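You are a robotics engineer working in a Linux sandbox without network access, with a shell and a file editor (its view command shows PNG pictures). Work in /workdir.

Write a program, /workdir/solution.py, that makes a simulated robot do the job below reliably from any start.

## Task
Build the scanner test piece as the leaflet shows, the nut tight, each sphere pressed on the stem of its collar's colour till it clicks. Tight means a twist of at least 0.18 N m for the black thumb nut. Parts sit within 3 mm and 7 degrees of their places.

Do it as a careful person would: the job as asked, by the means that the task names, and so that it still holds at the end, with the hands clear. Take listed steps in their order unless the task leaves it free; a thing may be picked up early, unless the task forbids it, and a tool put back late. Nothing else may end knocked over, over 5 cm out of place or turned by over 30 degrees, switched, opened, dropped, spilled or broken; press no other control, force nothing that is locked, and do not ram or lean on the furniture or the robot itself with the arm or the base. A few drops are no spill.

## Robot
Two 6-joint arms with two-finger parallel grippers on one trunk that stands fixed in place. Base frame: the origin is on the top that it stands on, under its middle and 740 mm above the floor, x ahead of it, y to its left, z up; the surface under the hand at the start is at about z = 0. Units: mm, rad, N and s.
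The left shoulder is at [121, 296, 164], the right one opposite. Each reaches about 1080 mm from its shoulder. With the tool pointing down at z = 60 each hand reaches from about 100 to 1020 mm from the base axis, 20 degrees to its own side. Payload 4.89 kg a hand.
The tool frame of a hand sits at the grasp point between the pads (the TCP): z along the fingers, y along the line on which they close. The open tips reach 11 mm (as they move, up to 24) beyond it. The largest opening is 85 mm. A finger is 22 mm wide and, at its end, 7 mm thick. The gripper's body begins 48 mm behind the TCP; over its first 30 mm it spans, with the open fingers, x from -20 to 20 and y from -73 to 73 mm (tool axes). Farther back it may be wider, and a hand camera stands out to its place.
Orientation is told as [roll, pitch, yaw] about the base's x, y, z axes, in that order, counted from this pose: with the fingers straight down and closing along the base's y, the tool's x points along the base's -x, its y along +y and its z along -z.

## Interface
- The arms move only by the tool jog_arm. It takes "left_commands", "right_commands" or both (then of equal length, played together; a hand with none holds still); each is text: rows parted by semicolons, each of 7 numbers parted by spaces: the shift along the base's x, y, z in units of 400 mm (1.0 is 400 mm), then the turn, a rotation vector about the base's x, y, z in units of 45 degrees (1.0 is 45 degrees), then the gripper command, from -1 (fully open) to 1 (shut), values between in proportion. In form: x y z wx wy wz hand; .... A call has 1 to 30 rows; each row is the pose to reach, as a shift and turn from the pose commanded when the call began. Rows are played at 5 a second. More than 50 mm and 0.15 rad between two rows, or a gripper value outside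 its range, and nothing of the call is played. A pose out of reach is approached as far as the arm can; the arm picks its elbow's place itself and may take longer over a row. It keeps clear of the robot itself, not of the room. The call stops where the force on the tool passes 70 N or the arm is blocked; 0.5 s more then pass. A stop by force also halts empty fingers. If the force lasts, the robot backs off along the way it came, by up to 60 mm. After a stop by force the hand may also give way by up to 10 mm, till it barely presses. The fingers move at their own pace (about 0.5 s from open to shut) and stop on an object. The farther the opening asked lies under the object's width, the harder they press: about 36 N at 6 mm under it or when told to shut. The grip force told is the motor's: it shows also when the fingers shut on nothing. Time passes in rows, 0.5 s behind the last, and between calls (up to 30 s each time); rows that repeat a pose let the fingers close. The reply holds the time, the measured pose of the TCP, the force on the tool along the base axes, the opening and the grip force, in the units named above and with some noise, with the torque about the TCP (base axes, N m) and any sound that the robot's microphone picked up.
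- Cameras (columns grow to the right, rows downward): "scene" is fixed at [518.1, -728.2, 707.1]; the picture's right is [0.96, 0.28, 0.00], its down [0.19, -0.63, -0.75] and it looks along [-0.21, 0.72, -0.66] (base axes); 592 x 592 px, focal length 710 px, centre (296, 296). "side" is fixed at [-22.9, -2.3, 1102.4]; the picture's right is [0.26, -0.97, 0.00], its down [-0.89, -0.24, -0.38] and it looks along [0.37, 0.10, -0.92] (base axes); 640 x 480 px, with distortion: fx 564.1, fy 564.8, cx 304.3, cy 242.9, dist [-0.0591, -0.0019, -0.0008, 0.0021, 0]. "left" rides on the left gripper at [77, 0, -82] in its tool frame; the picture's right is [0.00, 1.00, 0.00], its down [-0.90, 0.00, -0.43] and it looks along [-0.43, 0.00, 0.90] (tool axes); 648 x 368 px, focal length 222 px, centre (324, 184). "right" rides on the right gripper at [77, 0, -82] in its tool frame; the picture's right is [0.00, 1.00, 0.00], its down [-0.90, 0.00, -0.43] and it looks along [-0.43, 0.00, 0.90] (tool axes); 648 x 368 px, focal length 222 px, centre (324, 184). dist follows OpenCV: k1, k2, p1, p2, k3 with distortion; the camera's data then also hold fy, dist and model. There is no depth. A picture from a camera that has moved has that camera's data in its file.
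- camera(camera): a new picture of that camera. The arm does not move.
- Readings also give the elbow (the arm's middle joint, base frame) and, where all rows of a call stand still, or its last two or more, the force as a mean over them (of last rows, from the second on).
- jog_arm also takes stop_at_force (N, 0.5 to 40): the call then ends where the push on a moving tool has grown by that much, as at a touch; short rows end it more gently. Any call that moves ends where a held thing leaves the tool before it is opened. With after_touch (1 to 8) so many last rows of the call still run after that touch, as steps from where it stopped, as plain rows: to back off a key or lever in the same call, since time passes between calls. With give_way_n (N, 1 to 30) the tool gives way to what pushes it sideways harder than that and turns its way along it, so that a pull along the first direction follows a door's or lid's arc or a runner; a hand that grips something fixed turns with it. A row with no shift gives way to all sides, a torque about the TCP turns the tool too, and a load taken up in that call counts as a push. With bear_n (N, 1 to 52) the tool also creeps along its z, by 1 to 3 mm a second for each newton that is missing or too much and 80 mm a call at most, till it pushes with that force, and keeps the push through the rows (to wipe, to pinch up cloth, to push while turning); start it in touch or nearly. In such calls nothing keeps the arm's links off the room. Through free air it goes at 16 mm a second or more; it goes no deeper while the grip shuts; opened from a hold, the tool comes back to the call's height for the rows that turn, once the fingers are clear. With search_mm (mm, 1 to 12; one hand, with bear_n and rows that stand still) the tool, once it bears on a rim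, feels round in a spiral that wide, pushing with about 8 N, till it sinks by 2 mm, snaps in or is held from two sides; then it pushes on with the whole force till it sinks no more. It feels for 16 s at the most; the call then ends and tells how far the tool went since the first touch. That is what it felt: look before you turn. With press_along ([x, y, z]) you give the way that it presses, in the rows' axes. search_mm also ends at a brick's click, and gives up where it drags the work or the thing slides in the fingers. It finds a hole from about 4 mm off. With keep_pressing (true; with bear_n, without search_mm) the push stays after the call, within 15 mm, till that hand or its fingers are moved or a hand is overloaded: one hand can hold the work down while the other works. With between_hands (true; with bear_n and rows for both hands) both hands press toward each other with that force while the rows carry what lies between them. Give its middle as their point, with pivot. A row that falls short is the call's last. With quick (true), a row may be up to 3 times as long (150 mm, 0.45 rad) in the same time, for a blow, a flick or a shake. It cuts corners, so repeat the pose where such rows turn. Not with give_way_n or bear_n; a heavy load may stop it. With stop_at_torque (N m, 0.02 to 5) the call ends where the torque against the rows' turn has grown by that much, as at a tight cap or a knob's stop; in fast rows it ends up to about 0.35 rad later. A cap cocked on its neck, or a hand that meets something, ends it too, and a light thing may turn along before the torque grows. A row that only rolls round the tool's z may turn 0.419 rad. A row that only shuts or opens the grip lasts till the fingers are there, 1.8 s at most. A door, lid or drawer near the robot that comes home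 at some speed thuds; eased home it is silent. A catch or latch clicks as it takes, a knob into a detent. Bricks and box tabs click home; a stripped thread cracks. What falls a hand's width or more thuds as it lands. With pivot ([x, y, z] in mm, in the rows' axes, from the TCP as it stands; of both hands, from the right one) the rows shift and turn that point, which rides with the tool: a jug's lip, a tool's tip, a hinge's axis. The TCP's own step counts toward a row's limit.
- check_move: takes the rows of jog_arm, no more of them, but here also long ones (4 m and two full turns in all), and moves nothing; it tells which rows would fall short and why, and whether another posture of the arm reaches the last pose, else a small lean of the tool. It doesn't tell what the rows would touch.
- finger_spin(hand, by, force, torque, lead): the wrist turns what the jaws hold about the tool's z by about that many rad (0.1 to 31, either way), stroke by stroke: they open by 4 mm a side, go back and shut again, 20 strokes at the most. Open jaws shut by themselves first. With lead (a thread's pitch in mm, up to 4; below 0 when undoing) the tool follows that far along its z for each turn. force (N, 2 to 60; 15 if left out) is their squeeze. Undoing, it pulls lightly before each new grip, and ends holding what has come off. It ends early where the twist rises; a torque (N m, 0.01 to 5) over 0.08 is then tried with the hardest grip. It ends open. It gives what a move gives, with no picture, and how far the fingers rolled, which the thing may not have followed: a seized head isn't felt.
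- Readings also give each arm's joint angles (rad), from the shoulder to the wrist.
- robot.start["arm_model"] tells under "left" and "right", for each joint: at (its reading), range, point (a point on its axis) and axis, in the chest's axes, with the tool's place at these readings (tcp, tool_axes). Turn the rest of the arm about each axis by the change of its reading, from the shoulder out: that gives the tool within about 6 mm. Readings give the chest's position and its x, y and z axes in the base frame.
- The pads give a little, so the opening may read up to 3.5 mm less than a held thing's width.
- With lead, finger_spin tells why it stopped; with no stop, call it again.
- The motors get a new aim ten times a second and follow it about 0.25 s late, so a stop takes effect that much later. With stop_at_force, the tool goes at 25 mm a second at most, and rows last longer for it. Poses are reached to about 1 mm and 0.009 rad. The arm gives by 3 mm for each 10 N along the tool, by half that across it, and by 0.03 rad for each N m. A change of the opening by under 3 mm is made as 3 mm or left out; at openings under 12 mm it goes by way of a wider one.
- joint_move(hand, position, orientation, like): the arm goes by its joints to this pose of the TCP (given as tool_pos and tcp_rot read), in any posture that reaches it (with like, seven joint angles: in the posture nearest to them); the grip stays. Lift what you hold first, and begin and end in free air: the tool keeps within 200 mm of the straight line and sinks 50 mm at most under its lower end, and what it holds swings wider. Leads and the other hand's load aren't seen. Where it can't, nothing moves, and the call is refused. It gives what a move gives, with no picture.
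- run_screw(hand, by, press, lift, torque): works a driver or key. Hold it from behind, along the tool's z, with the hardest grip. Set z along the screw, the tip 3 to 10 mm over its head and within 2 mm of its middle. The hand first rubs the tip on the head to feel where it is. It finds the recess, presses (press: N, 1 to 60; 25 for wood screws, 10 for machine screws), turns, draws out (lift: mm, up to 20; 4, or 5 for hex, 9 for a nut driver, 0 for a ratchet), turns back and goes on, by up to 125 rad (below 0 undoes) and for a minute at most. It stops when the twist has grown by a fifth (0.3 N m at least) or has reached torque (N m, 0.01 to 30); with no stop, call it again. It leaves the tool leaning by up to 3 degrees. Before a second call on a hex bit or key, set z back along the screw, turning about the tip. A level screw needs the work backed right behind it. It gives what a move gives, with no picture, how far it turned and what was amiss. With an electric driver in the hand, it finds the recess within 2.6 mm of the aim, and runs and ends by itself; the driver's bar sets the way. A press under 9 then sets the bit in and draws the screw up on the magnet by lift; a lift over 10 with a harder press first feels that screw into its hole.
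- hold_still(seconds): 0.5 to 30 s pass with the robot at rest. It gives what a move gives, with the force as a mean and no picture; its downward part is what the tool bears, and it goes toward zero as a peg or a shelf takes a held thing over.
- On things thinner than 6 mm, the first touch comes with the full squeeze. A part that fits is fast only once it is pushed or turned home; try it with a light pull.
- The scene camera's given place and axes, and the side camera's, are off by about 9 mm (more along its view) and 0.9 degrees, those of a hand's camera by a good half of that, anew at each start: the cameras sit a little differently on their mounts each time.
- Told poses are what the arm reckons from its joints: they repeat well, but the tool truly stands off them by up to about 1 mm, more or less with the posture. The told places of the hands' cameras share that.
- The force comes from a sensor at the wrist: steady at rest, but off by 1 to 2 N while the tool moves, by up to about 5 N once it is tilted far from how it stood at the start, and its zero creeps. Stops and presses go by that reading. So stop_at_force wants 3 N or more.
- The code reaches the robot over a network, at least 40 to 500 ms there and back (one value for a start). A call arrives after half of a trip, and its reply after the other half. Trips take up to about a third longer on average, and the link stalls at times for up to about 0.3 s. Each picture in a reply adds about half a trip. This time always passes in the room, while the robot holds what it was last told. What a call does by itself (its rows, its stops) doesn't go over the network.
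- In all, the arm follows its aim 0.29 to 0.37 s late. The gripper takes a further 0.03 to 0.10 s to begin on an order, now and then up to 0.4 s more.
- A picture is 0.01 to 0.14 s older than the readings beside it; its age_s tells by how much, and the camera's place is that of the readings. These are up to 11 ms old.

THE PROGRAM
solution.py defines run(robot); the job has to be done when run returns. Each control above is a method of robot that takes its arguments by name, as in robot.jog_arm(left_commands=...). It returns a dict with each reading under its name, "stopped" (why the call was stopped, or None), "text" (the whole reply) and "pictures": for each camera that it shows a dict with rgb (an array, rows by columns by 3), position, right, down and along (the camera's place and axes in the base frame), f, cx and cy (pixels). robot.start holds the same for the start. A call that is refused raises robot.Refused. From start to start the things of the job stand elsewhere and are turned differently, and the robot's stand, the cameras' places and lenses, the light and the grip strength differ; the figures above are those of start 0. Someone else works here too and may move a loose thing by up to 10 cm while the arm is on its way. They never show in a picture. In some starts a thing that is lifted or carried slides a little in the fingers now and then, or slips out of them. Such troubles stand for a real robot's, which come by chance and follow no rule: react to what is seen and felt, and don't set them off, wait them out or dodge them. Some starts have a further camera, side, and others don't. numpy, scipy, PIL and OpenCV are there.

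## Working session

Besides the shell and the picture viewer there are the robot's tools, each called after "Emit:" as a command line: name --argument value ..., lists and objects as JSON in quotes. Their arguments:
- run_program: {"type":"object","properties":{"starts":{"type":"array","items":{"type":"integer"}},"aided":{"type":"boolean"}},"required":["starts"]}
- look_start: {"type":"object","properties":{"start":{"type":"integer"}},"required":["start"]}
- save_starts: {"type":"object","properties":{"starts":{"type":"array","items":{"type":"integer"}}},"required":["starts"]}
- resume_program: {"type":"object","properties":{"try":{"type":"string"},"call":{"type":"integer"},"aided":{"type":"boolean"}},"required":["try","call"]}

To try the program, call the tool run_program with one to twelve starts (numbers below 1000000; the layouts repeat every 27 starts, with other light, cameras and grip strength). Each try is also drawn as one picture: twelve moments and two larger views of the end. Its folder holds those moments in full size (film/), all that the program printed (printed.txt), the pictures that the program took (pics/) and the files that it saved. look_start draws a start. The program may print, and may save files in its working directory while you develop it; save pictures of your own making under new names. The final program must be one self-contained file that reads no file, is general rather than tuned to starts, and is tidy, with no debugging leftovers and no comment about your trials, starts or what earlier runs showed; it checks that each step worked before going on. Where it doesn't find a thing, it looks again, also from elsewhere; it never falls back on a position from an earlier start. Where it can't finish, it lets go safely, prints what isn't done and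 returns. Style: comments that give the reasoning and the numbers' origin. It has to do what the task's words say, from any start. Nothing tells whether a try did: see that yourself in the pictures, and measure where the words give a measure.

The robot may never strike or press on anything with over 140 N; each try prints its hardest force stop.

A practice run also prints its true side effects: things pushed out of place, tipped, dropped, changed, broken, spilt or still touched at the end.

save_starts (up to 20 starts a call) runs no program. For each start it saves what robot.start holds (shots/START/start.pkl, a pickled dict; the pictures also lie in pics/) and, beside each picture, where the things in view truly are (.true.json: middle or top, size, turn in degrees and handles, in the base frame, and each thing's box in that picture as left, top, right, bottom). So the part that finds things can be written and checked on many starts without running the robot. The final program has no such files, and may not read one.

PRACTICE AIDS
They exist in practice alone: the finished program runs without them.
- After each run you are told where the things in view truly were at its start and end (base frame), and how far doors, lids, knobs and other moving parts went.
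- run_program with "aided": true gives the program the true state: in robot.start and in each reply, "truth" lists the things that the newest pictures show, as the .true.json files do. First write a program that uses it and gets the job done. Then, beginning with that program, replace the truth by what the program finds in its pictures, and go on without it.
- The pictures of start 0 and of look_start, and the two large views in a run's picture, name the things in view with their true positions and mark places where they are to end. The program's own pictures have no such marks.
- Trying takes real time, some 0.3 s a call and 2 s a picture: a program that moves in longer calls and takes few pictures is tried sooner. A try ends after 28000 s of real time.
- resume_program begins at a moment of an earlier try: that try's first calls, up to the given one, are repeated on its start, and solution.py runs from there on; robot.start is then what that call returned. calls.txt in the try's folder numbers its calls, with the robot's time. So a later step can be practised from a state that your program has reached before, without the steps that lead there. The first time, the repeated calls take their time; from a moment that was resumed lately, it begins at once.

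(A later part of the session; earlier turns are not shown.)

Emit:
run_program --starts '[171,172,173,174,175,176,177,178,179,180,181,182]'

```text
start 171: the program ran to its end; ended at 765 s after 334 calls; force stops 0; side effects: none; picture: runs/041_start171/film.png
truly, at the start (base frame, mm): test piece base middle [270.0, 84.0, 35.0], turned 164.0 degrees; red stem middle [306.0, 428.0, 35.0], turned -119.0 degrees; yellow stem middle [399.0, 421.0, 44.0], turned -90.0 degrees; green stem middle [399.0, 259.0, 53.0], turned -90.0 degrees; blue stem middle [399.0, 367.0, 62.0], turned -90.0 degrees; large step plate middle [352.0, -297.0, 13.0], turned -109.0 degrees; medium step plate middle [193.0, -304.0, 13.0], turned 13.0 degrees; small step plate middle [375.0, -137.0, 13.0], turned -134.0 degrees; gauge cone middle [196.0, -215.0, 30.0], turned -59.0 degrees; red collar sphere middle [535.0, 301.0, 12.0], turned 80.0 degrees; yellow collar sphere middle [383.0, 477.0, 14.0], turned 26.0 degrees; green collar sphere middle [347.0, 371.0, 24.0], turned -160.0 degrees; blue collar sphere middle [279.0, 271.0, 32.0], turned 8.0 degrees; black thumb nut middle [277.0, -345.0, 17.0], turned -135.0 degrees; test piece leaflet middle [569.0, 23.0, 133.0], turned -92.0 degrees; gauge parts board middle [307.0, -255.0, 4.0], turned -86.0 degrees
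truly, at the end (base frame, mm): test piece base middle [269.0, 83.0, 35.0], turned 163.0 degrees; red stem middle [185.0, 166.0, 50.0], turned 164.0 degrees; yellow stem middle [386.0, 106.0, 59.0], turned -137.0 degrees; green stem middle [153.0, 61.0, 68.0], turned -137.0 degrees; blue stem middle [354.0, 0.0, 77.0], turned -137.0 degrees; large step plate middle [303.0, 74.0, 28.0], turned -107.0 degrees; medium step plate middle [303.0, 74.0, 38.0], turned 73.0 degrees; small step plate middle [303.0, 73.0, 48.0], turned -107.0 degrees; gauge cone middle [224.0, 97.0, 45.0], turned -91.0 degrees; red collar sphere middle [185.0, 166.0, 86.0], turned -144.0 degrees; yellow collar sphere middle [386.0, 106.0, 107.0], turned 74.0 degrees; green collar sphere middle [153.0, 61.0, 127.0], turned 59.0 degrees; blue collar sphere middle [354.0, 0.0, 148.0], turned 36.0 degrees; black thumb nut middle [303.0, 73.0, 61.0], turned 121.0 degrees; sphere parts board middle [314.0, 340.0, 12.0], turned -90.0 degrees; gauge parts board middle [307.0, -255.0, 4.0], turned -86.0 degrees
Once more: the large step plate is no longer where it was.
The test piece is built.

start 172: the program ran to its end; ended at 786 s after 351 calls; force stops 0; side effects: none; picture: runs/041_start172/film.png
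truly, at the start (base frame, mm): test piece base middle [303.0, 6.0, 35.0], turned -155.0 degrees; red stem middle [254.0, 165.0, 35.0], turned -107.0 degrees; yellow stem middle [439.0, 356.0, 44.0], turned -90.0 degrees; green stem middle [439.0, 194.0, 53.0], turned -90.0 degrees; blue stem middle [439.0, 302.0, 62.0], turned -90.0 degrees; large step plate middle [468.0, -329.0, 13.0], turned -165.0 degrees; medium step plate middle [273.0, -299.0, 13.0], turned -80.0 degrees; small step plate middle [453.0, -194.0, 13.0], turned 46.0 degrees; gauge cone middle [230.0, -387.0, 30.0], turned -166.0 degrees; red collar sphere middle [233.0, 378.0, 20.0], turned -150.0 degrees; yellow collar sphere middle [413.0, 298.0, 22.0], turned -31.0 degrees; green collar sphere middle [500.0, 361.0, 16.0], turned -96.0 degrees; blue collar sphere middle [251.0, 263.0, 32.0], turned -35.0 degrees; black thumb nut middle [351.0, -310.0, 17.0], turned -111.0 degrees; test piece leaflet middle [616.0, 87.0, 133.0], turned -90.0 degrees; sphere parts board middle [354.0, 275.0, 12.0], turned -90.0 degrees
truly, at the end (base frame, mm): test piece base middle [303.0, 6.0, 35.0], turned -155.0 degrees; red stem middle [184.0, 12.0, 50.0], turned -128.0 degrees; yellow stem middle [375.0, 100.0, 59.0], turned -125.0 degrees; green stem middle [230.0, -88.0, 68.0], turned -140.0 degrees; blue stem middle [421.0, 0.0, 77.0], turned -135.0 degrees; large step plate middle [334.0, 21.0, 28.0], turned -65.0 degrees; medium step plate middle [335.0, 21.0, 38.0], turned -66.0 degrees; small step plate middle [335.0, 21.0, 48.0], turned 114.0 degrees; gauge cone middle [259.0, -14.0, 45.0], turned -96.0 degrees; red collar sphere middle [184.0, 12.0, 86.0], turned 53.0 degrees; yellow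 collar sphere middle [375.0, 100.0, 107.0], turned 63.0 degrees; green collar sphere middle [230.0, -88.0, 127.0], turned 51.0 degrees; blue collar sphere middle [421.0, 0.0, 148.0], turned -10.0 degrees; black thumb nut middle [334.0, 21.0, 61.0], turned -87.0 degrees; gauge parts board middle [356.0, -296.0, 4.0], turned -95.0 degrees; sphere parts board middle [354.0, 275.0, 12.0], turned -90.0 degrees
Once more: the right arm was held up: stopped in row 4 (right hand): the held thing left the tool; the commanded pose is now the measured one.
The medium step plate slipped out of the fingers.
The test piece is built.

start 173: the program ran to its end; ended at 792 s after 340 calls; force stops 0; side effects: none; picture: runs/041_start173/film.png
truly, at the start (base frame, mm): test piece base middle [220.0, -42.0, 35.0], turned 7.0 degrees; red stem middle [328.0, 156.0, 35.0], turned 49.0 degrees; yellow stem middle [389.0, 318.0, 44.0], turned -86.0 degrees; green stem middle [399.0, 156.0, 53.0], turned -86.0 degrees; blue stem middle [392.0, 264.0, 62.0], turned -86.0 degrees; large step plate middle [412.0, -366.0, 13.0], turned 147.0 degrees; medium step plate middle [280.0, -405.0, 13.0], turned 72.0 degrees; small step plate middle [429.0, -259.0, 10.0], turned 29.0 degrees; gauge cone middle [217.0, -426.0, 30.0], turned 6.0 degrees; red collar sphere middle [264.0, 324.0, 20.0], turned 117.0 degrees; yellow collar sphere middle [332.0, 326.0, 22.0], turned -135.0 degrees; green collar sphere middle [189.0, 328.0, 24.0], turned 152.0 degrees; blue collar sphere middle [272.0, 94.0, 20.0], turned -169.0 degrees; black thumb nut middle [304.0, -242.0, 17.0], turned 167.0 degrees; test piece leaflet middle [570.0, -25.0, 133.0], turned -90.0 degrees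; sphere parts board middle [309.0, 232.0, 12.0], turned -86.0 degrees
truly, at the end (base frame, mm): test piece base middle [219.0, -43.0, 35.0], turned 7.0 degrees; red stem middle [330.0, -84.0, 50.0], turned 35.0 degrees; yellow stem middle [122.0, -111.0, 59.0], turned 114.0 degrees; green stem middle [317.0, 25.0, 68.0], turned -109.0 degrees; blue stem middle [108.0, -1.0, 77.0], turned -109.0 degrees; large step plate middle [184.0, -47.0, 28.0], turned -173.0 degrees; medium step plate middle [185.0, -47.0, 38.0], turned -83.0 degrees; small step plate middle [185.0, -47.0, 48.0], turned 97.0 degrees; gauge cone middle [267.0, -37.0, 45.0], turned -62.0 degrees; red collar sphere middle [330.0, -84.0, 86.0], turned 50.0 degrees; yellow collar sphere middle [122.0, -111.0, 107.0], turned 37.0 degrees; green collar sphere middle [317.0, 25.0, 127.0], turned 76.0 degrees; blue collar sphere middle [108.0, -1.0, 148.0], turned 151.0 degrees; black thumb nut middle [184.0, -47.0, 61.0], turned 178.0 degrees; gauge parts board middle [296.0, -306.0, 4.0], turned -80.0 degrees; sphere parts board middle [309.0, 232.0, 12.0], turned -86.0 degrees
Once more: the left arm was held up: it fell short.
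Once more: the left arm was held up: it fell short.
The test piece is built.

start 174: the program ran to its end; ended at 836 s after 359 calls; force stops 0; side effects: none; picture: runs/041_start174/film.png
truly, at the start (base frame, mm): test piece base middle [359.0, -40.0, 35.0], turned -90.0 degrees; red stem middle [318.0, 108.0, 7.0], turned 121.0 degrees; yellow stem middle [449.0, 321.0, 44.0], turned -90.0 degrees; green stem middle [449.0, 159.0, 53.0], turned -90.0 degrees; blue stem middle [449.0, 267.0, 62.0], turned -90.0 degrees; large step plate middle [397.0, -236.0, 13.0], turned 164.0 degrees; medium step plate middle [258.0, -281.0, 13.0], turned 29.0 degrees; small step plate middle [475.0, -228.0, 13.0], turned 61.0 degrees; gauge cone middle [336.0, -389.0, 30.0], turned 45.0 degrees; red collar sphere middle [309.0, 204.0, 20.0], turned -26.0 degrees; yellow collar sphere middle [317.0, 280.0, 22.0], turned 117.0 degrees; green collar sphere middle [350.0, 140.0, 24.0], turned -106.0 degrees; blue collar sphere middle [282.0, 489.0, 18.0], turned 73.0 degrees; black thumb nut middle [329.0, -225.0, 17.0], turned 162.0 degrees; test piece leaflet middle [610.0, -29.0, 133.0], turned -90.0 degrees; sphere parts board middle [364.0, 240.0, 12.0], turned -90.0 degrees
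truly, at the end (base frame, mm): test piece base middle [359.0, -40.0, 35.0], turned -90.0 degrees; red stem middle [304.0, -145.0, 50.0], turned 120.0 degrees; yellow stem middle [303.0, 65.0, 59.0], turned -134.0 degrees; green stem middle [414.0, -145.0, 68.0], turned -120.0 degrees; blue stem middle [413.0, 66.0, 77.0], turned -120.0 degrees; large step plate middle [359.0, -5.0, 28.0], turned -180.0 degrees; medium step plate middle [359.0, -5.0, 38.0], turned 90.0 degrees; small step plate middle [359.0, -5.0, 48.0], turned 90.0 degrees; gauge cone middle [359.0, -88.0, 45.0], turned 105.0 degrees; red collar sphere middle [304.0, -145.0, 86.0], turned 115.0 degrees; yellow collar sphere middle [303.0, 65.0, 107.0], turned 47.0 degrees; green collar sphere middle [414.0, -145.0, 127.0], turned -56.0 degrees; blue collar sphere middle [413.0, 66.0, 148.0], turned 86.0 degrees; black thumb nut middle [359.0, -5.0, 61.0], turned 164.0 degrees; gauge parts board middle [360.0, -335.0, 4.0], turned -89.0 degrees; sphere parts board middle [364.0, 240.0, 12.0], turned -90.0 degrees
Once more: the fingers missed the medium step plate.
Once more: the red stem had to be pushed into the open.
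The test piece is built.

start 175: the program ran to its end; ended at 865 s after 325 calls; force stops 0; side effects: none; picture: runs/041_start175/film.png
truly, at the start (base frame, mm): test piece base middle [311.0, -20.0, 35.0], turned -3.0 degrees; red stem middle [420.0, 235.0, 35.0], turned 78.0 degrees; yellow stem middle [398.0, 364.0, 44.0], turned -89.0 degrees; green stem middle [401.0, 202.0, 53.0], turned -89.0 degrees; blue stem middle [399.0, 310.0, 62.0], turned -89.0 degrees; large step plate middle [379.0, -271.0, 13.0], turned 171.0 degrees; medium step plate middle [256.0, -373.0, 12.0], turned 23.0 degrees; small step plate middle [248.0, -214.0, 13.0], turned 150.0 degrees; gauge cone middle [173.0, -249.0, 28.0], turned 42.0 degrees; yellow collar sphere middle [252.0, 213.0, 22.0], turned -108.0 degrees; green collar sphere middle [355.0, 313.0, 24.0], turned -28.0 degrees; blue collar sphere middle [293.0, 419.0, 24.0], turned 123.0 degrees; black thumb nut middle [324.0, -185.0, 17.0], turned -168.0 degrees; test piece leaflet middle [568.0, 24.0, 133.0], turned -88.0 degrees; sphere parts board middle [314.0, 282.0, 12.0], turned -89.0 degrees; gauge parts board middle [312.0, -255.0, 4.0], turned -89.0 degrees
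truly, at the end (base frame, mm): test piece base middle [310.0, -20.0, 35.0], turned -3.0 degrees; red stem middle [412.0, -80.0, 50.0], turned 45.0 degrees; yellow stem middle [203.0, -70.0, 59.0], turned -168.0 degrees; green stem middle [418.0, 29.0, 68.0], turned -107.0 degrees; blue stem middle [208.0, 40.0, 77.0], turned -137.0 degrees; large step plate middle [275.0, -19.0, 28.0], turned 177.0 degrees; medium step plate middle [275.0, -18.0, 38.0], turned 87.0 degrees; small step plate middle [275.0, -18.0, 48.0], turned 177.0 degrees; gauge cone middle [358.0, -23.0, 45.0], turned -38.0 degrees; red collar sphere middle [412.0, -80.0, 86.0], turned 78.0 degrees; yellow collar sphere middle [203.0, -70.0, 107.0], turned 74.0 degrees; green collar sphere middle [418.0, 29.0, 127.0], turned 97.0 degrees; blue collar sphere middle [208.0, 40.0, 148.0], turned 105.0 degrees; black thumb nut middle [275.0, -18.0, 61.0], turned -167.0 degrees; sphere parts board middle [314.0, 282.0, 12.0], turned -89.0 degrees; gauge parts board middle [312.0, -255.0, 4.0], turned -89.0 degrees
Once more: the fingers missed the red sphere.
The test piece is built.

start 176: the program ran to its end; ended at 787 s after 339 calls; force stops 0; side effects: none; picture: runs/041_start176/film.png
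truly, at the start (base frame, mm): test piece base middle [365.0, -84.0, 35.0], turned 90.0 degrees; red stem middle [368.0, 200.0, 35.0], turned 174.0 degrees; yellow stem middle [402.0, 279.0, 44.0], turned -89.0 degrees; green stem middle [405.0, 117.0, 53.0], turned -89.0 degrees; blue stem middle [403.0, 225.0, 62.0], turned -89.0 degrees; large step plate middle [379.0, -489.0, 12.0], turned 21.0 degrees; medium step plate middle [211.0, -329.0, 13.0], turned -129.0 degrees; small step plate middle [319.0, -289.0, 13.0], turned 45.0 degrees; gauge cone middle [422.0, -394.0, 30.0], turned 17.0 degrees; red collar sphere middle [210.0, 144.0, 20.0], turned -132.0 degrees; yellow collar sphere middle [274.0, 171.0, 22.0], turned 85.0 degrees; green collar sphere middle [268.0, 215.0, 24.0], turned -160.0 degrees; blue collar sphere middle [220.0, 308.0, 32.0], turned 140.0 degrees; black thumb nut middle [315.0, -420.0, 17.0], turned -119.0 degrees; test piece leaflet middle [569.0, -119.0, 133.0], turned -91.0 degrees; gauge parts board middle [309.0, -364.0, 4.0], turned -95.0 degrees
truly, at the end (base frame, mm): test piece base middle [364.0, -85.0, 35.0], turned 89.0 degrees; red stem middle [421.0, 19.0, 50.0], turned 158.0 degrees; yellow stem middle [417.0, -191.0, 59.0], turned -135.0 degrees; green stem middle [311.0, 21.0, 68.0], turned -104.0 degrees; blue stem middle [307.0, -189.0, 77.0], turned -135.0 degrees; large step plate middle [364.0, -119.0, 28.0], turned 89.0 degrees; medium step plate middle [363.0, -120.0, 38.0], turned -91.0 degrees; small step plate middle [364.0, -119.0, 48.0], turned 89.0 degrees; gauge cone middle [365.0, -37.0, 45.0], turned 76.0 degrees; red collar sphere middle [421.0, 19.0, 86.0], turned 86.0 degrees; yellow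 collar sphere middle [417.0, -191.0, 107.0], turned 72.0 degrees; green collar sphere middle [311.0, 21.0, 127.0], turned 169.0 degrees; blue collar sphere middle [307.0, -189.0, 148.0], turned 168.0 degrees; black thumb nut middle [363.0, -120.0, 61.0], turned -88.0 degrees; gauge parts board middle [309.0, -364.0, 4.0], turned -95.0 degrees; sphere parts board middle [318.0, 197.0, 12.0], turned -89.0 degrees
Once more: the fingers missed the small step plate.
The test piece is built.

start 177: the program ran to its end; ended at 892 s after 362 calls; force stops 0; side effects: none; picture: runs/041_start177/film.png
truly, at the start (base frame, mm): test piece base middle [349.0, -80.0, 35.0], turned -94.0 degrees; red stem middle [462.0, 110.0, 35.0], turned -177.0 degrees; yellow stem middle [451.0, 290.0, 44.0], turned -97.0 degrees; green stem middle [430.0, 130.0, 53.0], turned -97.0 degrees; blue stem middle [444.0, 237.0, 62.0], turned -97.0 degrees; large step plate middle [468.0, -421.0, 13.0], turned -66.0 degrees; medium step plate middle [424.0, -278.0, 13.0], turned 51.0 degrees; small step plate middle [236.0, -327.0, 13.0], turned 49.0 degrees; gauge cone middle [361.0, -497.0, 27.0], turned -138.0 degrees; red collar sphere middle [396.0, 174.0, 20.0], turned 166.0 degrees; yellow collar sphere middle [428.0, 314.0, 22.0], turned 127.0 degrees; green collar sphere middle [366.0, 241.0, 25.0], turned 82.0 degrees; blue collar sphere middle [302.0, 206.0, 32.0], turned -63.0 degrees; black thumb nut middle [308.0, -263.0, 17.0], turned 53.0 degrees; test piece leaflet middle [626.0, -120.0, 133.0], turned -90.0 degrees; gauge parts board middle [364.0, -370.0, 4.0], turned -90.0 degrees
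truly, at the end (base frame, mm): test piece base middle [348.0, -80.0, 35.0], turned -94.0 degrees; red stem middle [285.0, -180.0, 50.0], turned 149.0 degrees; yellow stem middle [301.0, 29.0, 59.0], turned -147.0 degrees; green stem middle [395.0, -189.0, 68.0], turned -132.0 degrees; blue stem middle [411.0, 21.0, 77.0], turned -117.0 degrees; large step plate middle [351.0, -45.0, 28.0], turned -4.0 degrees; medium step plate middle [351.0, -45.0, 38.0], turned 86.0 degrees; small step plate middle [351.0, -45.0, 48.0], turned -5.0 degrees; gauge cone middle [345.0, -127.0, 45.0], turned -52.0 degrees; red collar sphere middle [285.0, -180.0, 86.0], turned 41.0 degrees; yellow collar sphere middle [301.0, 29.0, 107.0], turned 14.0 degrees; green collar sphere middle [395.0, -189.0, 127.0], turned 68.0 degrees; blue collar sphere middle [411.0, 21.0, 148.0], turned -37.0 degrees; black thumb nut middle [351.0, -45.0, 61.0], turned 178.0 degrees; gauge parts board middle [364.0, -370.0, 4.0], turned -90.0 degrees; sphere parts board middle [356.0, 221.0, 12.0], turned -97.0 degrees
Once more: the right arm was held up: stopped in row 8 (right hand): the held thing left the tool; the commanded pose is now the measured one.
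The thumb nut slipped out of the fingers.
Once more: the cone did not come up well.
The test piece is built.

start 178: the program ran to its end; ended at 901 s after 324 calls; force stops 0; side effects: none; picture: runs/041_start178/film.png
truly, at the start (base frame, mm): test piece base middle [234.0, -27.0, 35.0], turned -3.0 degrees; red stem middle [430.0, 234.0, 35.0], turned -155.0 degrees; yellow stem middle [399.0, 371.0, 44.0], turned -90.0 degrees; green stem middle [399.0, 209.0, 53.0], turned -90.0 degrees; blue stem middle [399.0, 317.0, 62.0], turned -90.0 degrees; large step plate middle [251.0, -234.0, 13.0], turned 156.0 degrees; medium step plate middle [193.0, -380.0, 11.0], turned -18.0 degrees; small step plate middle [354.0, -304.0, 13.0], turned 139.0 degrees; gauge cone middle [450.0, -375.0, 27.0], turned 18.0 degrees; red collar sphere middle [523.0, 433.0, 12.0], turned -72.0 degrees; yellow collar sphere middle [292.0, 193.0, 22.0], turned 171.0 degrees; green collar sphere middle [352.0, 242.0, 24.0], turned -144.0 degrees; blue collar sphere middle [227.0, 387.0, 32.0], turned 6.0 degrees; black thumb nut middle [218.0, -154.0, 17.0], turned 126.0 degrees; test piece leaflet middle [571.0, 31.0, 133.0], turned -92.0 degrees; sphere parts board middle [314.0, 290.0, 12.0], turned -90.0 degrees
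truly, at the end (base frame, mm): test piece base middle [233.0, -28.0, 35.0], turned -3.0 degrees; red stem middle [335.0, -88.0, 50.0], turned 158.0 degrees; yellow stem middle [126.0, -78.0, 59.0], turned -167.0 degrees; green stem middle [341.0, 22.0, 68.0], turned -123.0 degrees; blue stem middle [131.0, 32.0, 77.0], turned -153.0 degrees; large step plate middle [198.0, -26.0, 28.0], turned 177.0 degrees; medium step plate middle [198.0, -27.0, 38.0], turned 88.0 degrees; small step plate middle [198.0, -26.0, 48.0], turned 178.0 degrees; gauge cone middle [281.0, -30.0, 45.0], turned 74.0 degrees; red collar sphere middle [335.0, -88.0, 86.0], turned -149.0 degrees; yellow collar sphere middle [126.0, -78.0, 107.0], turned 42.0 degrees; green collar sphere middle [341.0, 22.0, 127.0], turned 63.0 degrees; blue collar sphere middle [131.0, 32.0, 148.0], turned 168.0 degrees; black thumb nut middle [198.0, -26.0, 61.0], turned 112.0 degrees; sphere parts board middle [314.0, 290.0, 12.0], turned -90.0 degrees; gauge parts board middle [313.0, -264.0, 4.0], turned -92.0 degrees
The test piece is built.

start 179: the program ran to its end; ended at 752 s after 329 calls; force stops 0; side effects: none; picture: runs/041_start179/film.png
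truly, at the start (base frame, mm): test piece base middle [329.0, -35.0, 35.0], turned 18.0 degrees; red stem middle [377.0, 346.0, 35.0], turned 32.0 degrees; yellow stem middle [449.0, 321.0, 44.0], turned -90.0 degrees; green stem middle [449.0, 159.0, 53.0], turned -90.0 degrees; blue stem middle [449.0, 267.0, 62.0], turned -90.0 degrees; large step plate middle [437.0, -360.0, 13.0], turned 82.0 degrees; medium step plate middle [373.0, -257.0, 13.0], turned -101.0 degrees; small step plate middle [240.0, -217.0, 10.0], turned -117.0 degrees; gauge cone middle [267.0, -366.0, 30.0], turned 30.0 degrees; red collar sphere middle [237.0, 286.0, 20.0], turned -90.0 degrees; yellow collar sphere middle [314.0, 269.0, 22.0], turned 131.0 degrees; green collar sphere middle [257.0, 171.0, 24.0], turned 19.0 degrees; blue collar sphere middle [331.0, 135.0, 32.0], turned -178.0 degrees; black thumb nut middle [429.0, -445.0, 17.0], turned -109.0 degrees; test piece leaflet middle [627.0, -58.0, 133.0], turned -89.0 degrees; sphere parts board middle [364.0, 240.0, 12.0], turned -90.0 degrees
truly, at the end (base frame, mm): test piece base middle [328.0, -36.0, 35.0], turned 18.0 degrees; red stem middle [445.0, -56.0, 50.0], turned -26.0 degrees; yellow stem middle [245.0, -121.0, 59.0], turned -147.0 degrees; green stem middle [411.0, 49.0, 68.0], turned -102.0 degrees; blue stem middle [211.0, -16.0, 77.0], turned -147.0 degrees; large step plate middle [295.0, -46.0, 28.0], turned 108.0 degrees; medium step plate middle [295.0, -46.0, 38.0], turned -72.0 degrees; small step plate middle [295.0, -46.0, 48.0], turned -72.0 degrees; gauge cone middle [374.0, -21.0, 45.0], turned -27.0 degrees; red collar sphere middle [445.0, -56.0, 86.0], turned -130.0 degrees; yellow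 collar sphere middle [245.0, -121.0, 107.0], turned 47.0 degrees; green collar sphere middle [411.0, 49.0, 127.0], turned 153.0 degrees; blue collar sphere middle [211.0, -16.0, 148.0], turned -161.0 degrees; black thumb nut middle [295.0, -47.0, 61.0], turned -73.0 degrees; gauge parts board middle [362.0, -346.0, 4.0], turned -90.0 degrees; sphere parts board middle [364.0, 240.0, 12.0], turned -90.0 degrees
The test piece is built.

start 180: the program ran to its end; ended at 744 s after 312 calls; force stops 0; side effects: none; picture: runs/041_start180/film.png
truly, at the start (base frame, mm): test piece base middle [295.0, 21.0, 35.0], turned -159.0 degrees; red stem middle [415.0, 257.0, 35.0], turned -175.0 degrees; yellow stem middle [383.0, 377.0, 44.0], turned -89.0 degrees; green stem middle [387.0, 215.0, 53.0], turned -89.0 degrees; blue stem middle [385.0, 323.0, 62.0], turned -89.0 degrees; large step plate middle [403.0, -344.0, 13.0], turned -78.0 degrees; medium step plate middle [292.0, -190.0, 13.0], turned -115.0 degrees; small step plate middle [204.0, -382.0, 13.0], turned 18.0 degrees; gauge cone middle [301.0, -351.0, 30.0], turned -40.0 degrees; red collar sphere middle [196.0, 251.0, 21.0], turned 169.0 degrees; yellow collar sphere middle [216.0, 388.0, 22.0], turned 71.0 degrees; green collar sphere middle [270.0, 256.0, 24.0], turned 59.0 degrees; blue collar sphere middle [177.0, 314.0, 32.0], turned -147.0 degrees; black thumb nut middle [231.0, -327.0, 17.0], turned 15.0 degrees; test piece leaflet middle [577.0, 20.0, 133.0], turned -92.0 degrees; sphere parts board middle [300.0, 294.0, 12.0], turned -89.0 degrees
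truly, at the end (base frame, mm): test piece base middle [295.0, 21.0, 35.0], turned -159.0 degrees; red stem middle [177.0, 34.0, 50.0], turned 131.0 degrees; yellow stem middle [373.0, 110.0, 59.0], turned -128.0 degrees; green stem middle [217.0, -68.0, 68.0], turned -128.0 degrees; blue stem middle [412.0, 7.0, 77.0], turned -128.0 degrees; large step plate middle [327.0, 34.0, 28.0], turned -69.0 degrees; medium step plate middle [327.0, 33.0, 38.0], turned -69.0 degrees; small step plate middle [328.0, 33.0, 48.0], turned -69.0 degrees; gauge cone middle [250.0, 3.0, 45.0], turned 26.0 degrees; red collar sphere middle [177.0, 34.0, 86.0], turned 68.0 degrees; yellow collar sphere middle [373.0, 110.0, 107.0], turned 105.0 degrees; green collar sphere middle [217.0, -68.0, 127.0], turned 97.0 degrees; blue collar sphere middle [412.0, 7.0, 148.0], turned 144.0 degrees; black thumb nut middle [327.0, 33.0, 61.0], turned 126.0 degrees; sphere parts board middle [300.0, 294.0, 12.0], turned -89.0 degrees; gauge parts board middle [319.0, -269.0, 4.0], turned -92.0 degrees
The test piece is built.

start 181: the program ran to its end; ended at 890 s after 388 calls; force stops 0; side effects: none; picture: runs/041_start181/film.png
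truly, at the start (base frame, mm): test piece base middle [305.0, -35.0, 35.0], turned 19.0 degrees; red stem middle [388.0, 199.0, 35.0], turned -10.0 degrees; yellow stem middle [412.0, 315.0, 44.0], turned -85.0 degrees; green stem middle [425.0, 153.0, 53.0], turned -85.0 degrees; blue stem middle [416.0, 261.0, 62.0], turned -85.0 degrees; large step plate middle [260.0, -278.0, 13.0], turned -61.0 degrees; medium step plate middle [486.0, -447.0, 11.0], turned 1.0 degrees; small step plate middle [238.0, -390.0, 13.0], turned 34.0 degrees; gauge cone middle [452.0, -293.0, 30.0], turned -63.0 degrees; red collar sphere middle [267.0, 321.0, 20.0], turned 87.0 degrees; yellow collar sphere middle [289.0, 274.0, 22.0], turned 123.0 degrees; green collar sphere middle [335.0, 330.0, 24.0], turned -100.0 degrees; blue collar sphere middle [335.0, 205.0, 32.0], turned -140.0 degrees; black thumb nut middle [343.0, -258.0, 17.0], turned 136.0 degrees; test piece leaflet middle [621.0, -91.0, 133.0], turned -92.0 degrees; gauge parts board middle [368.0, -329.0, 4.0], turned -89.0 degrees
truly, at the end (base frame, mm): test piece base middle [305.0, -36.0, 35.0], turned 19.0 degrees; red stem middle [422.0, -53.0, 50.0], turned -28.0 degrees; yellow stem middle [224.0, -122.0, 59.0], turned -157.0 degrees; green stem middle [385.0, 51.0, 68.0], turned -81.0 degrees; blue stem middle [188.0, -19.0, 77.0], turned -131.0 degrees; large step plate middle [272.0, -47.0, 28.0], turned 19.0 degrees; medium step plate middle [272.0, -47.0, 38.0], turned 110.0 degrees; small step plate middle [272.0, -47.0, 48.0], turned -71.0 degrees; gauge cone middle [350.0, -20.0, 45.0], turned -28.0 degrees; red collar sphere middle [422.0, -53.0, 86.0], turned 75.0 degrees; yellow collar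 sphere middle [224.0, -122.0, 107.0], turned 47.0 degrees; green collar sphere middle [385.0, 51.0, 127.0], turned 0.0 degrees; blue collar sphere middle [188.0, -19.0, 148.0], turned -167.0 degrees; black thumb nut middle [272.0, -47.0, 61.0], turned 148.0 degrees; gauge parts board middle [368.0, -329.0, 4.0], turned -89.0 degrees; sphere parts board middle [333.0, 227.0, 12.0], turned -85.0 degrees
Once more: the large step plate cannot be set in as it is held.
The large step plate slipped out of the fingers.
Once more: the fingers missed the thumb nut.
Once more: the left arm was held up: stopped in row 21 (left hand): the held thing left the tool; the commanded pose is now the measured one.
The green sphere slipped out of the fingers.
The test piece is built.

start 182: the program ran to its end; ended at 748 s after 321 calls; force stops 0; side effects: none; picture: runs/041_start182/film.png
truly, at the start (base frame, mm): test piece base middle [284.0, -94.0, 35.0], turned 149.0 degrees; red stem middle [304.0, 81.0, 35.0], turned -134.0 degrees; yellow stem middle [396.0, 269.0, 44.0], turned -87.0 degrees; green stem middle [404.0, 108.0, 53.0], turned -87.0 degrees; blue stem middle [399.0, 215.0, 62.0], turned -87.0 degrees; large step plate middle [225.0, -313.0, 13.0], turned 161.0 degrees; medium step plate middle [317.0, -309.0, 13.0], turned -18.0 degrees; small step plate middle [384.0, -275.0, 13.0], turned 176.0 degrees; gauge cone middle [368.0, -460.0, 30.0], turned -135.0 degrees; red collar sphere middle [434.0, 174.0, 20.0], turned -29.0 degrees; yellow collar sphere middle [366.0, 149.0, 22.0], turned 165.0 degrees; green collar sphere middle [225.0, 103.0, 24.0], turned 139.0 degrees; blue collar sphere middle [216.0, 285.0, 32.0],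 turned -41.0 degrees; black thumb nut middle [452.0, -335.0, 12.0], turned 106.0 degrees; test piece leaflet middle [564.0, -90.0, 133.0], turned -90.0 degrees; sphere parts board middle [315.0, 184.0, 12.0], turned -87.0 degrees
truly, at the end (base frame, mm): test piece base middle [283.0, -95.0, 35.0], turned 149.0 degrees; red stem middle [222.0, 7.0, 50.0], turned -150.0 degrees; yellow stem middle [402.0, -102.0, 59.0], turned -133.0 degrees; green stem middle [165.0, -87.0, 68.0], turned -118.0 degrees; blue stem middle [344.0, -196.0, 77.0], turned -133.0 degrees; large step plate middle [313.0, -113.0, 28.0], turned 149.0 degrees; medium step plate middle [313.0, -113.0, 38.0], turned 59.0 degrees; small step plate middle [314.0, -113.0, 48.0], turned -121.0 degrees; gauge cone middle [243.0, -70.0, 45.0], turned -61.0 degrees; red collar sphere middle [222.0, 7.0, 86.0], turned 131.0 degrees; yellow collar sphere middle [402.0, -102.0, 107.0], turned 62.0 degrees; green collar sphere middle [165.0, -87.0, 127.0], turned 67.0 degrees; blue collar sphere middle [344.0, -196.0, 148.0], turned -12.0 degrees; black thumb nut middle [313.0, -113.0, 61.0], turned -168.0 degrees; gauge parts board middle [314.0, -370.0, 4.0], turned -90.0 degrees; sphere parts board middle [315.0, 184.0, 12.0], turned -87.0 degrees
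The test piece is built.
```

View /workdir/runs/041_start181/film.png

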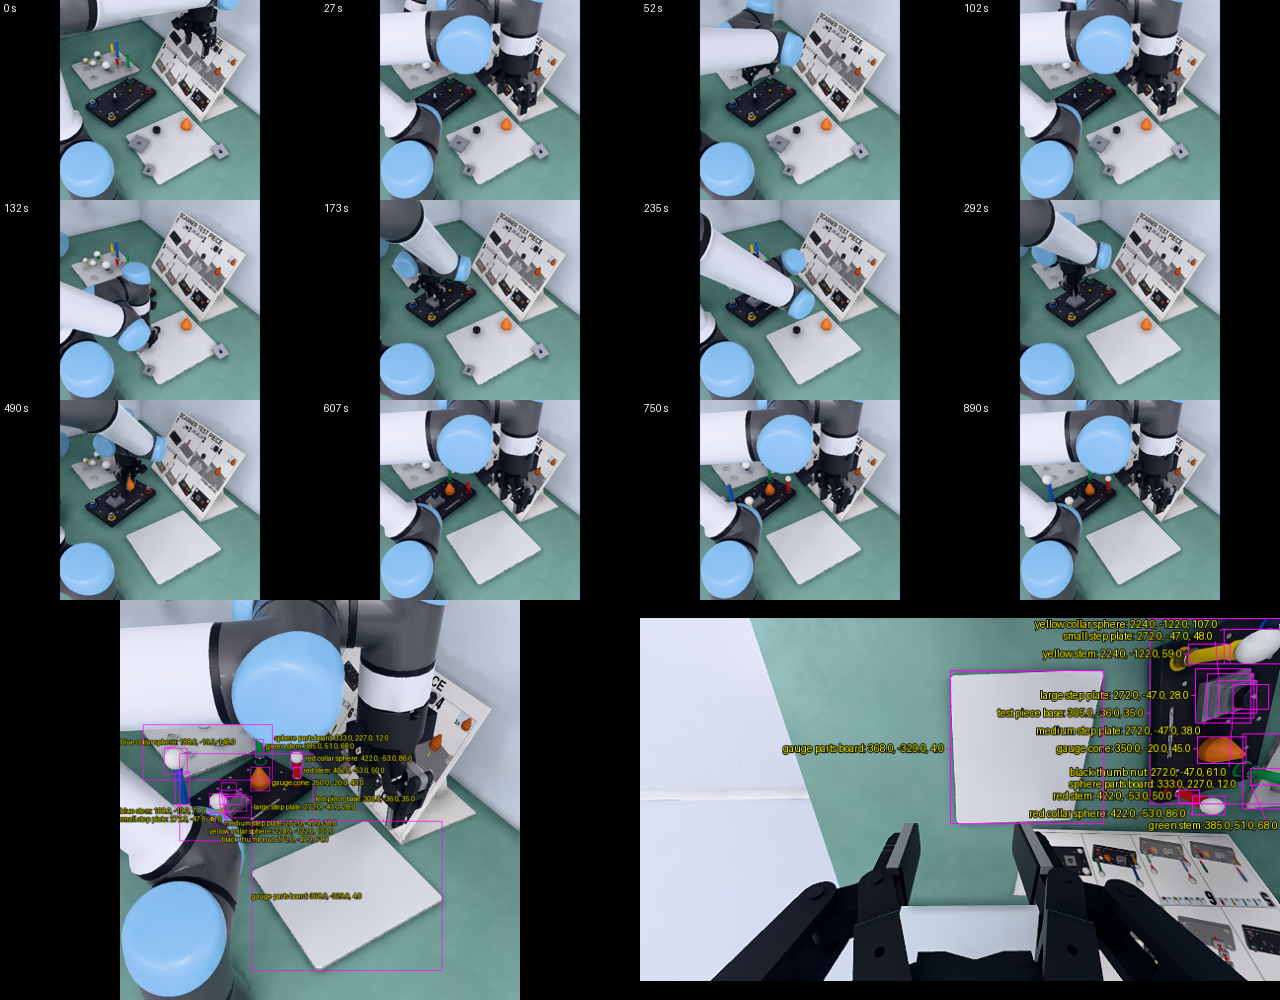

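```bash
cd /workdir && cp -r src src_041 && cp solution.py dev/final_041.py && ls runs/041_start181 runs/041_start181/film | head -40; cat runs/041_start173/printed.txt
```

```text
runs/041_start181:
calls.txt
film
film.png
pics
printed.txt
solution.py

runs/041_start181/film:
00_0s.png
01_27s.png
02_52s.png
03_102s.png
04_132s.png
05_173s.png
06_235s.png
07_292s.png
08_490s.png
09_607s.png
10_750s.png
11_890s.png
Once more: the left arm was held up: it fell short.
Once more: the left arm was held up: it fell short.
The test piece is built.
```

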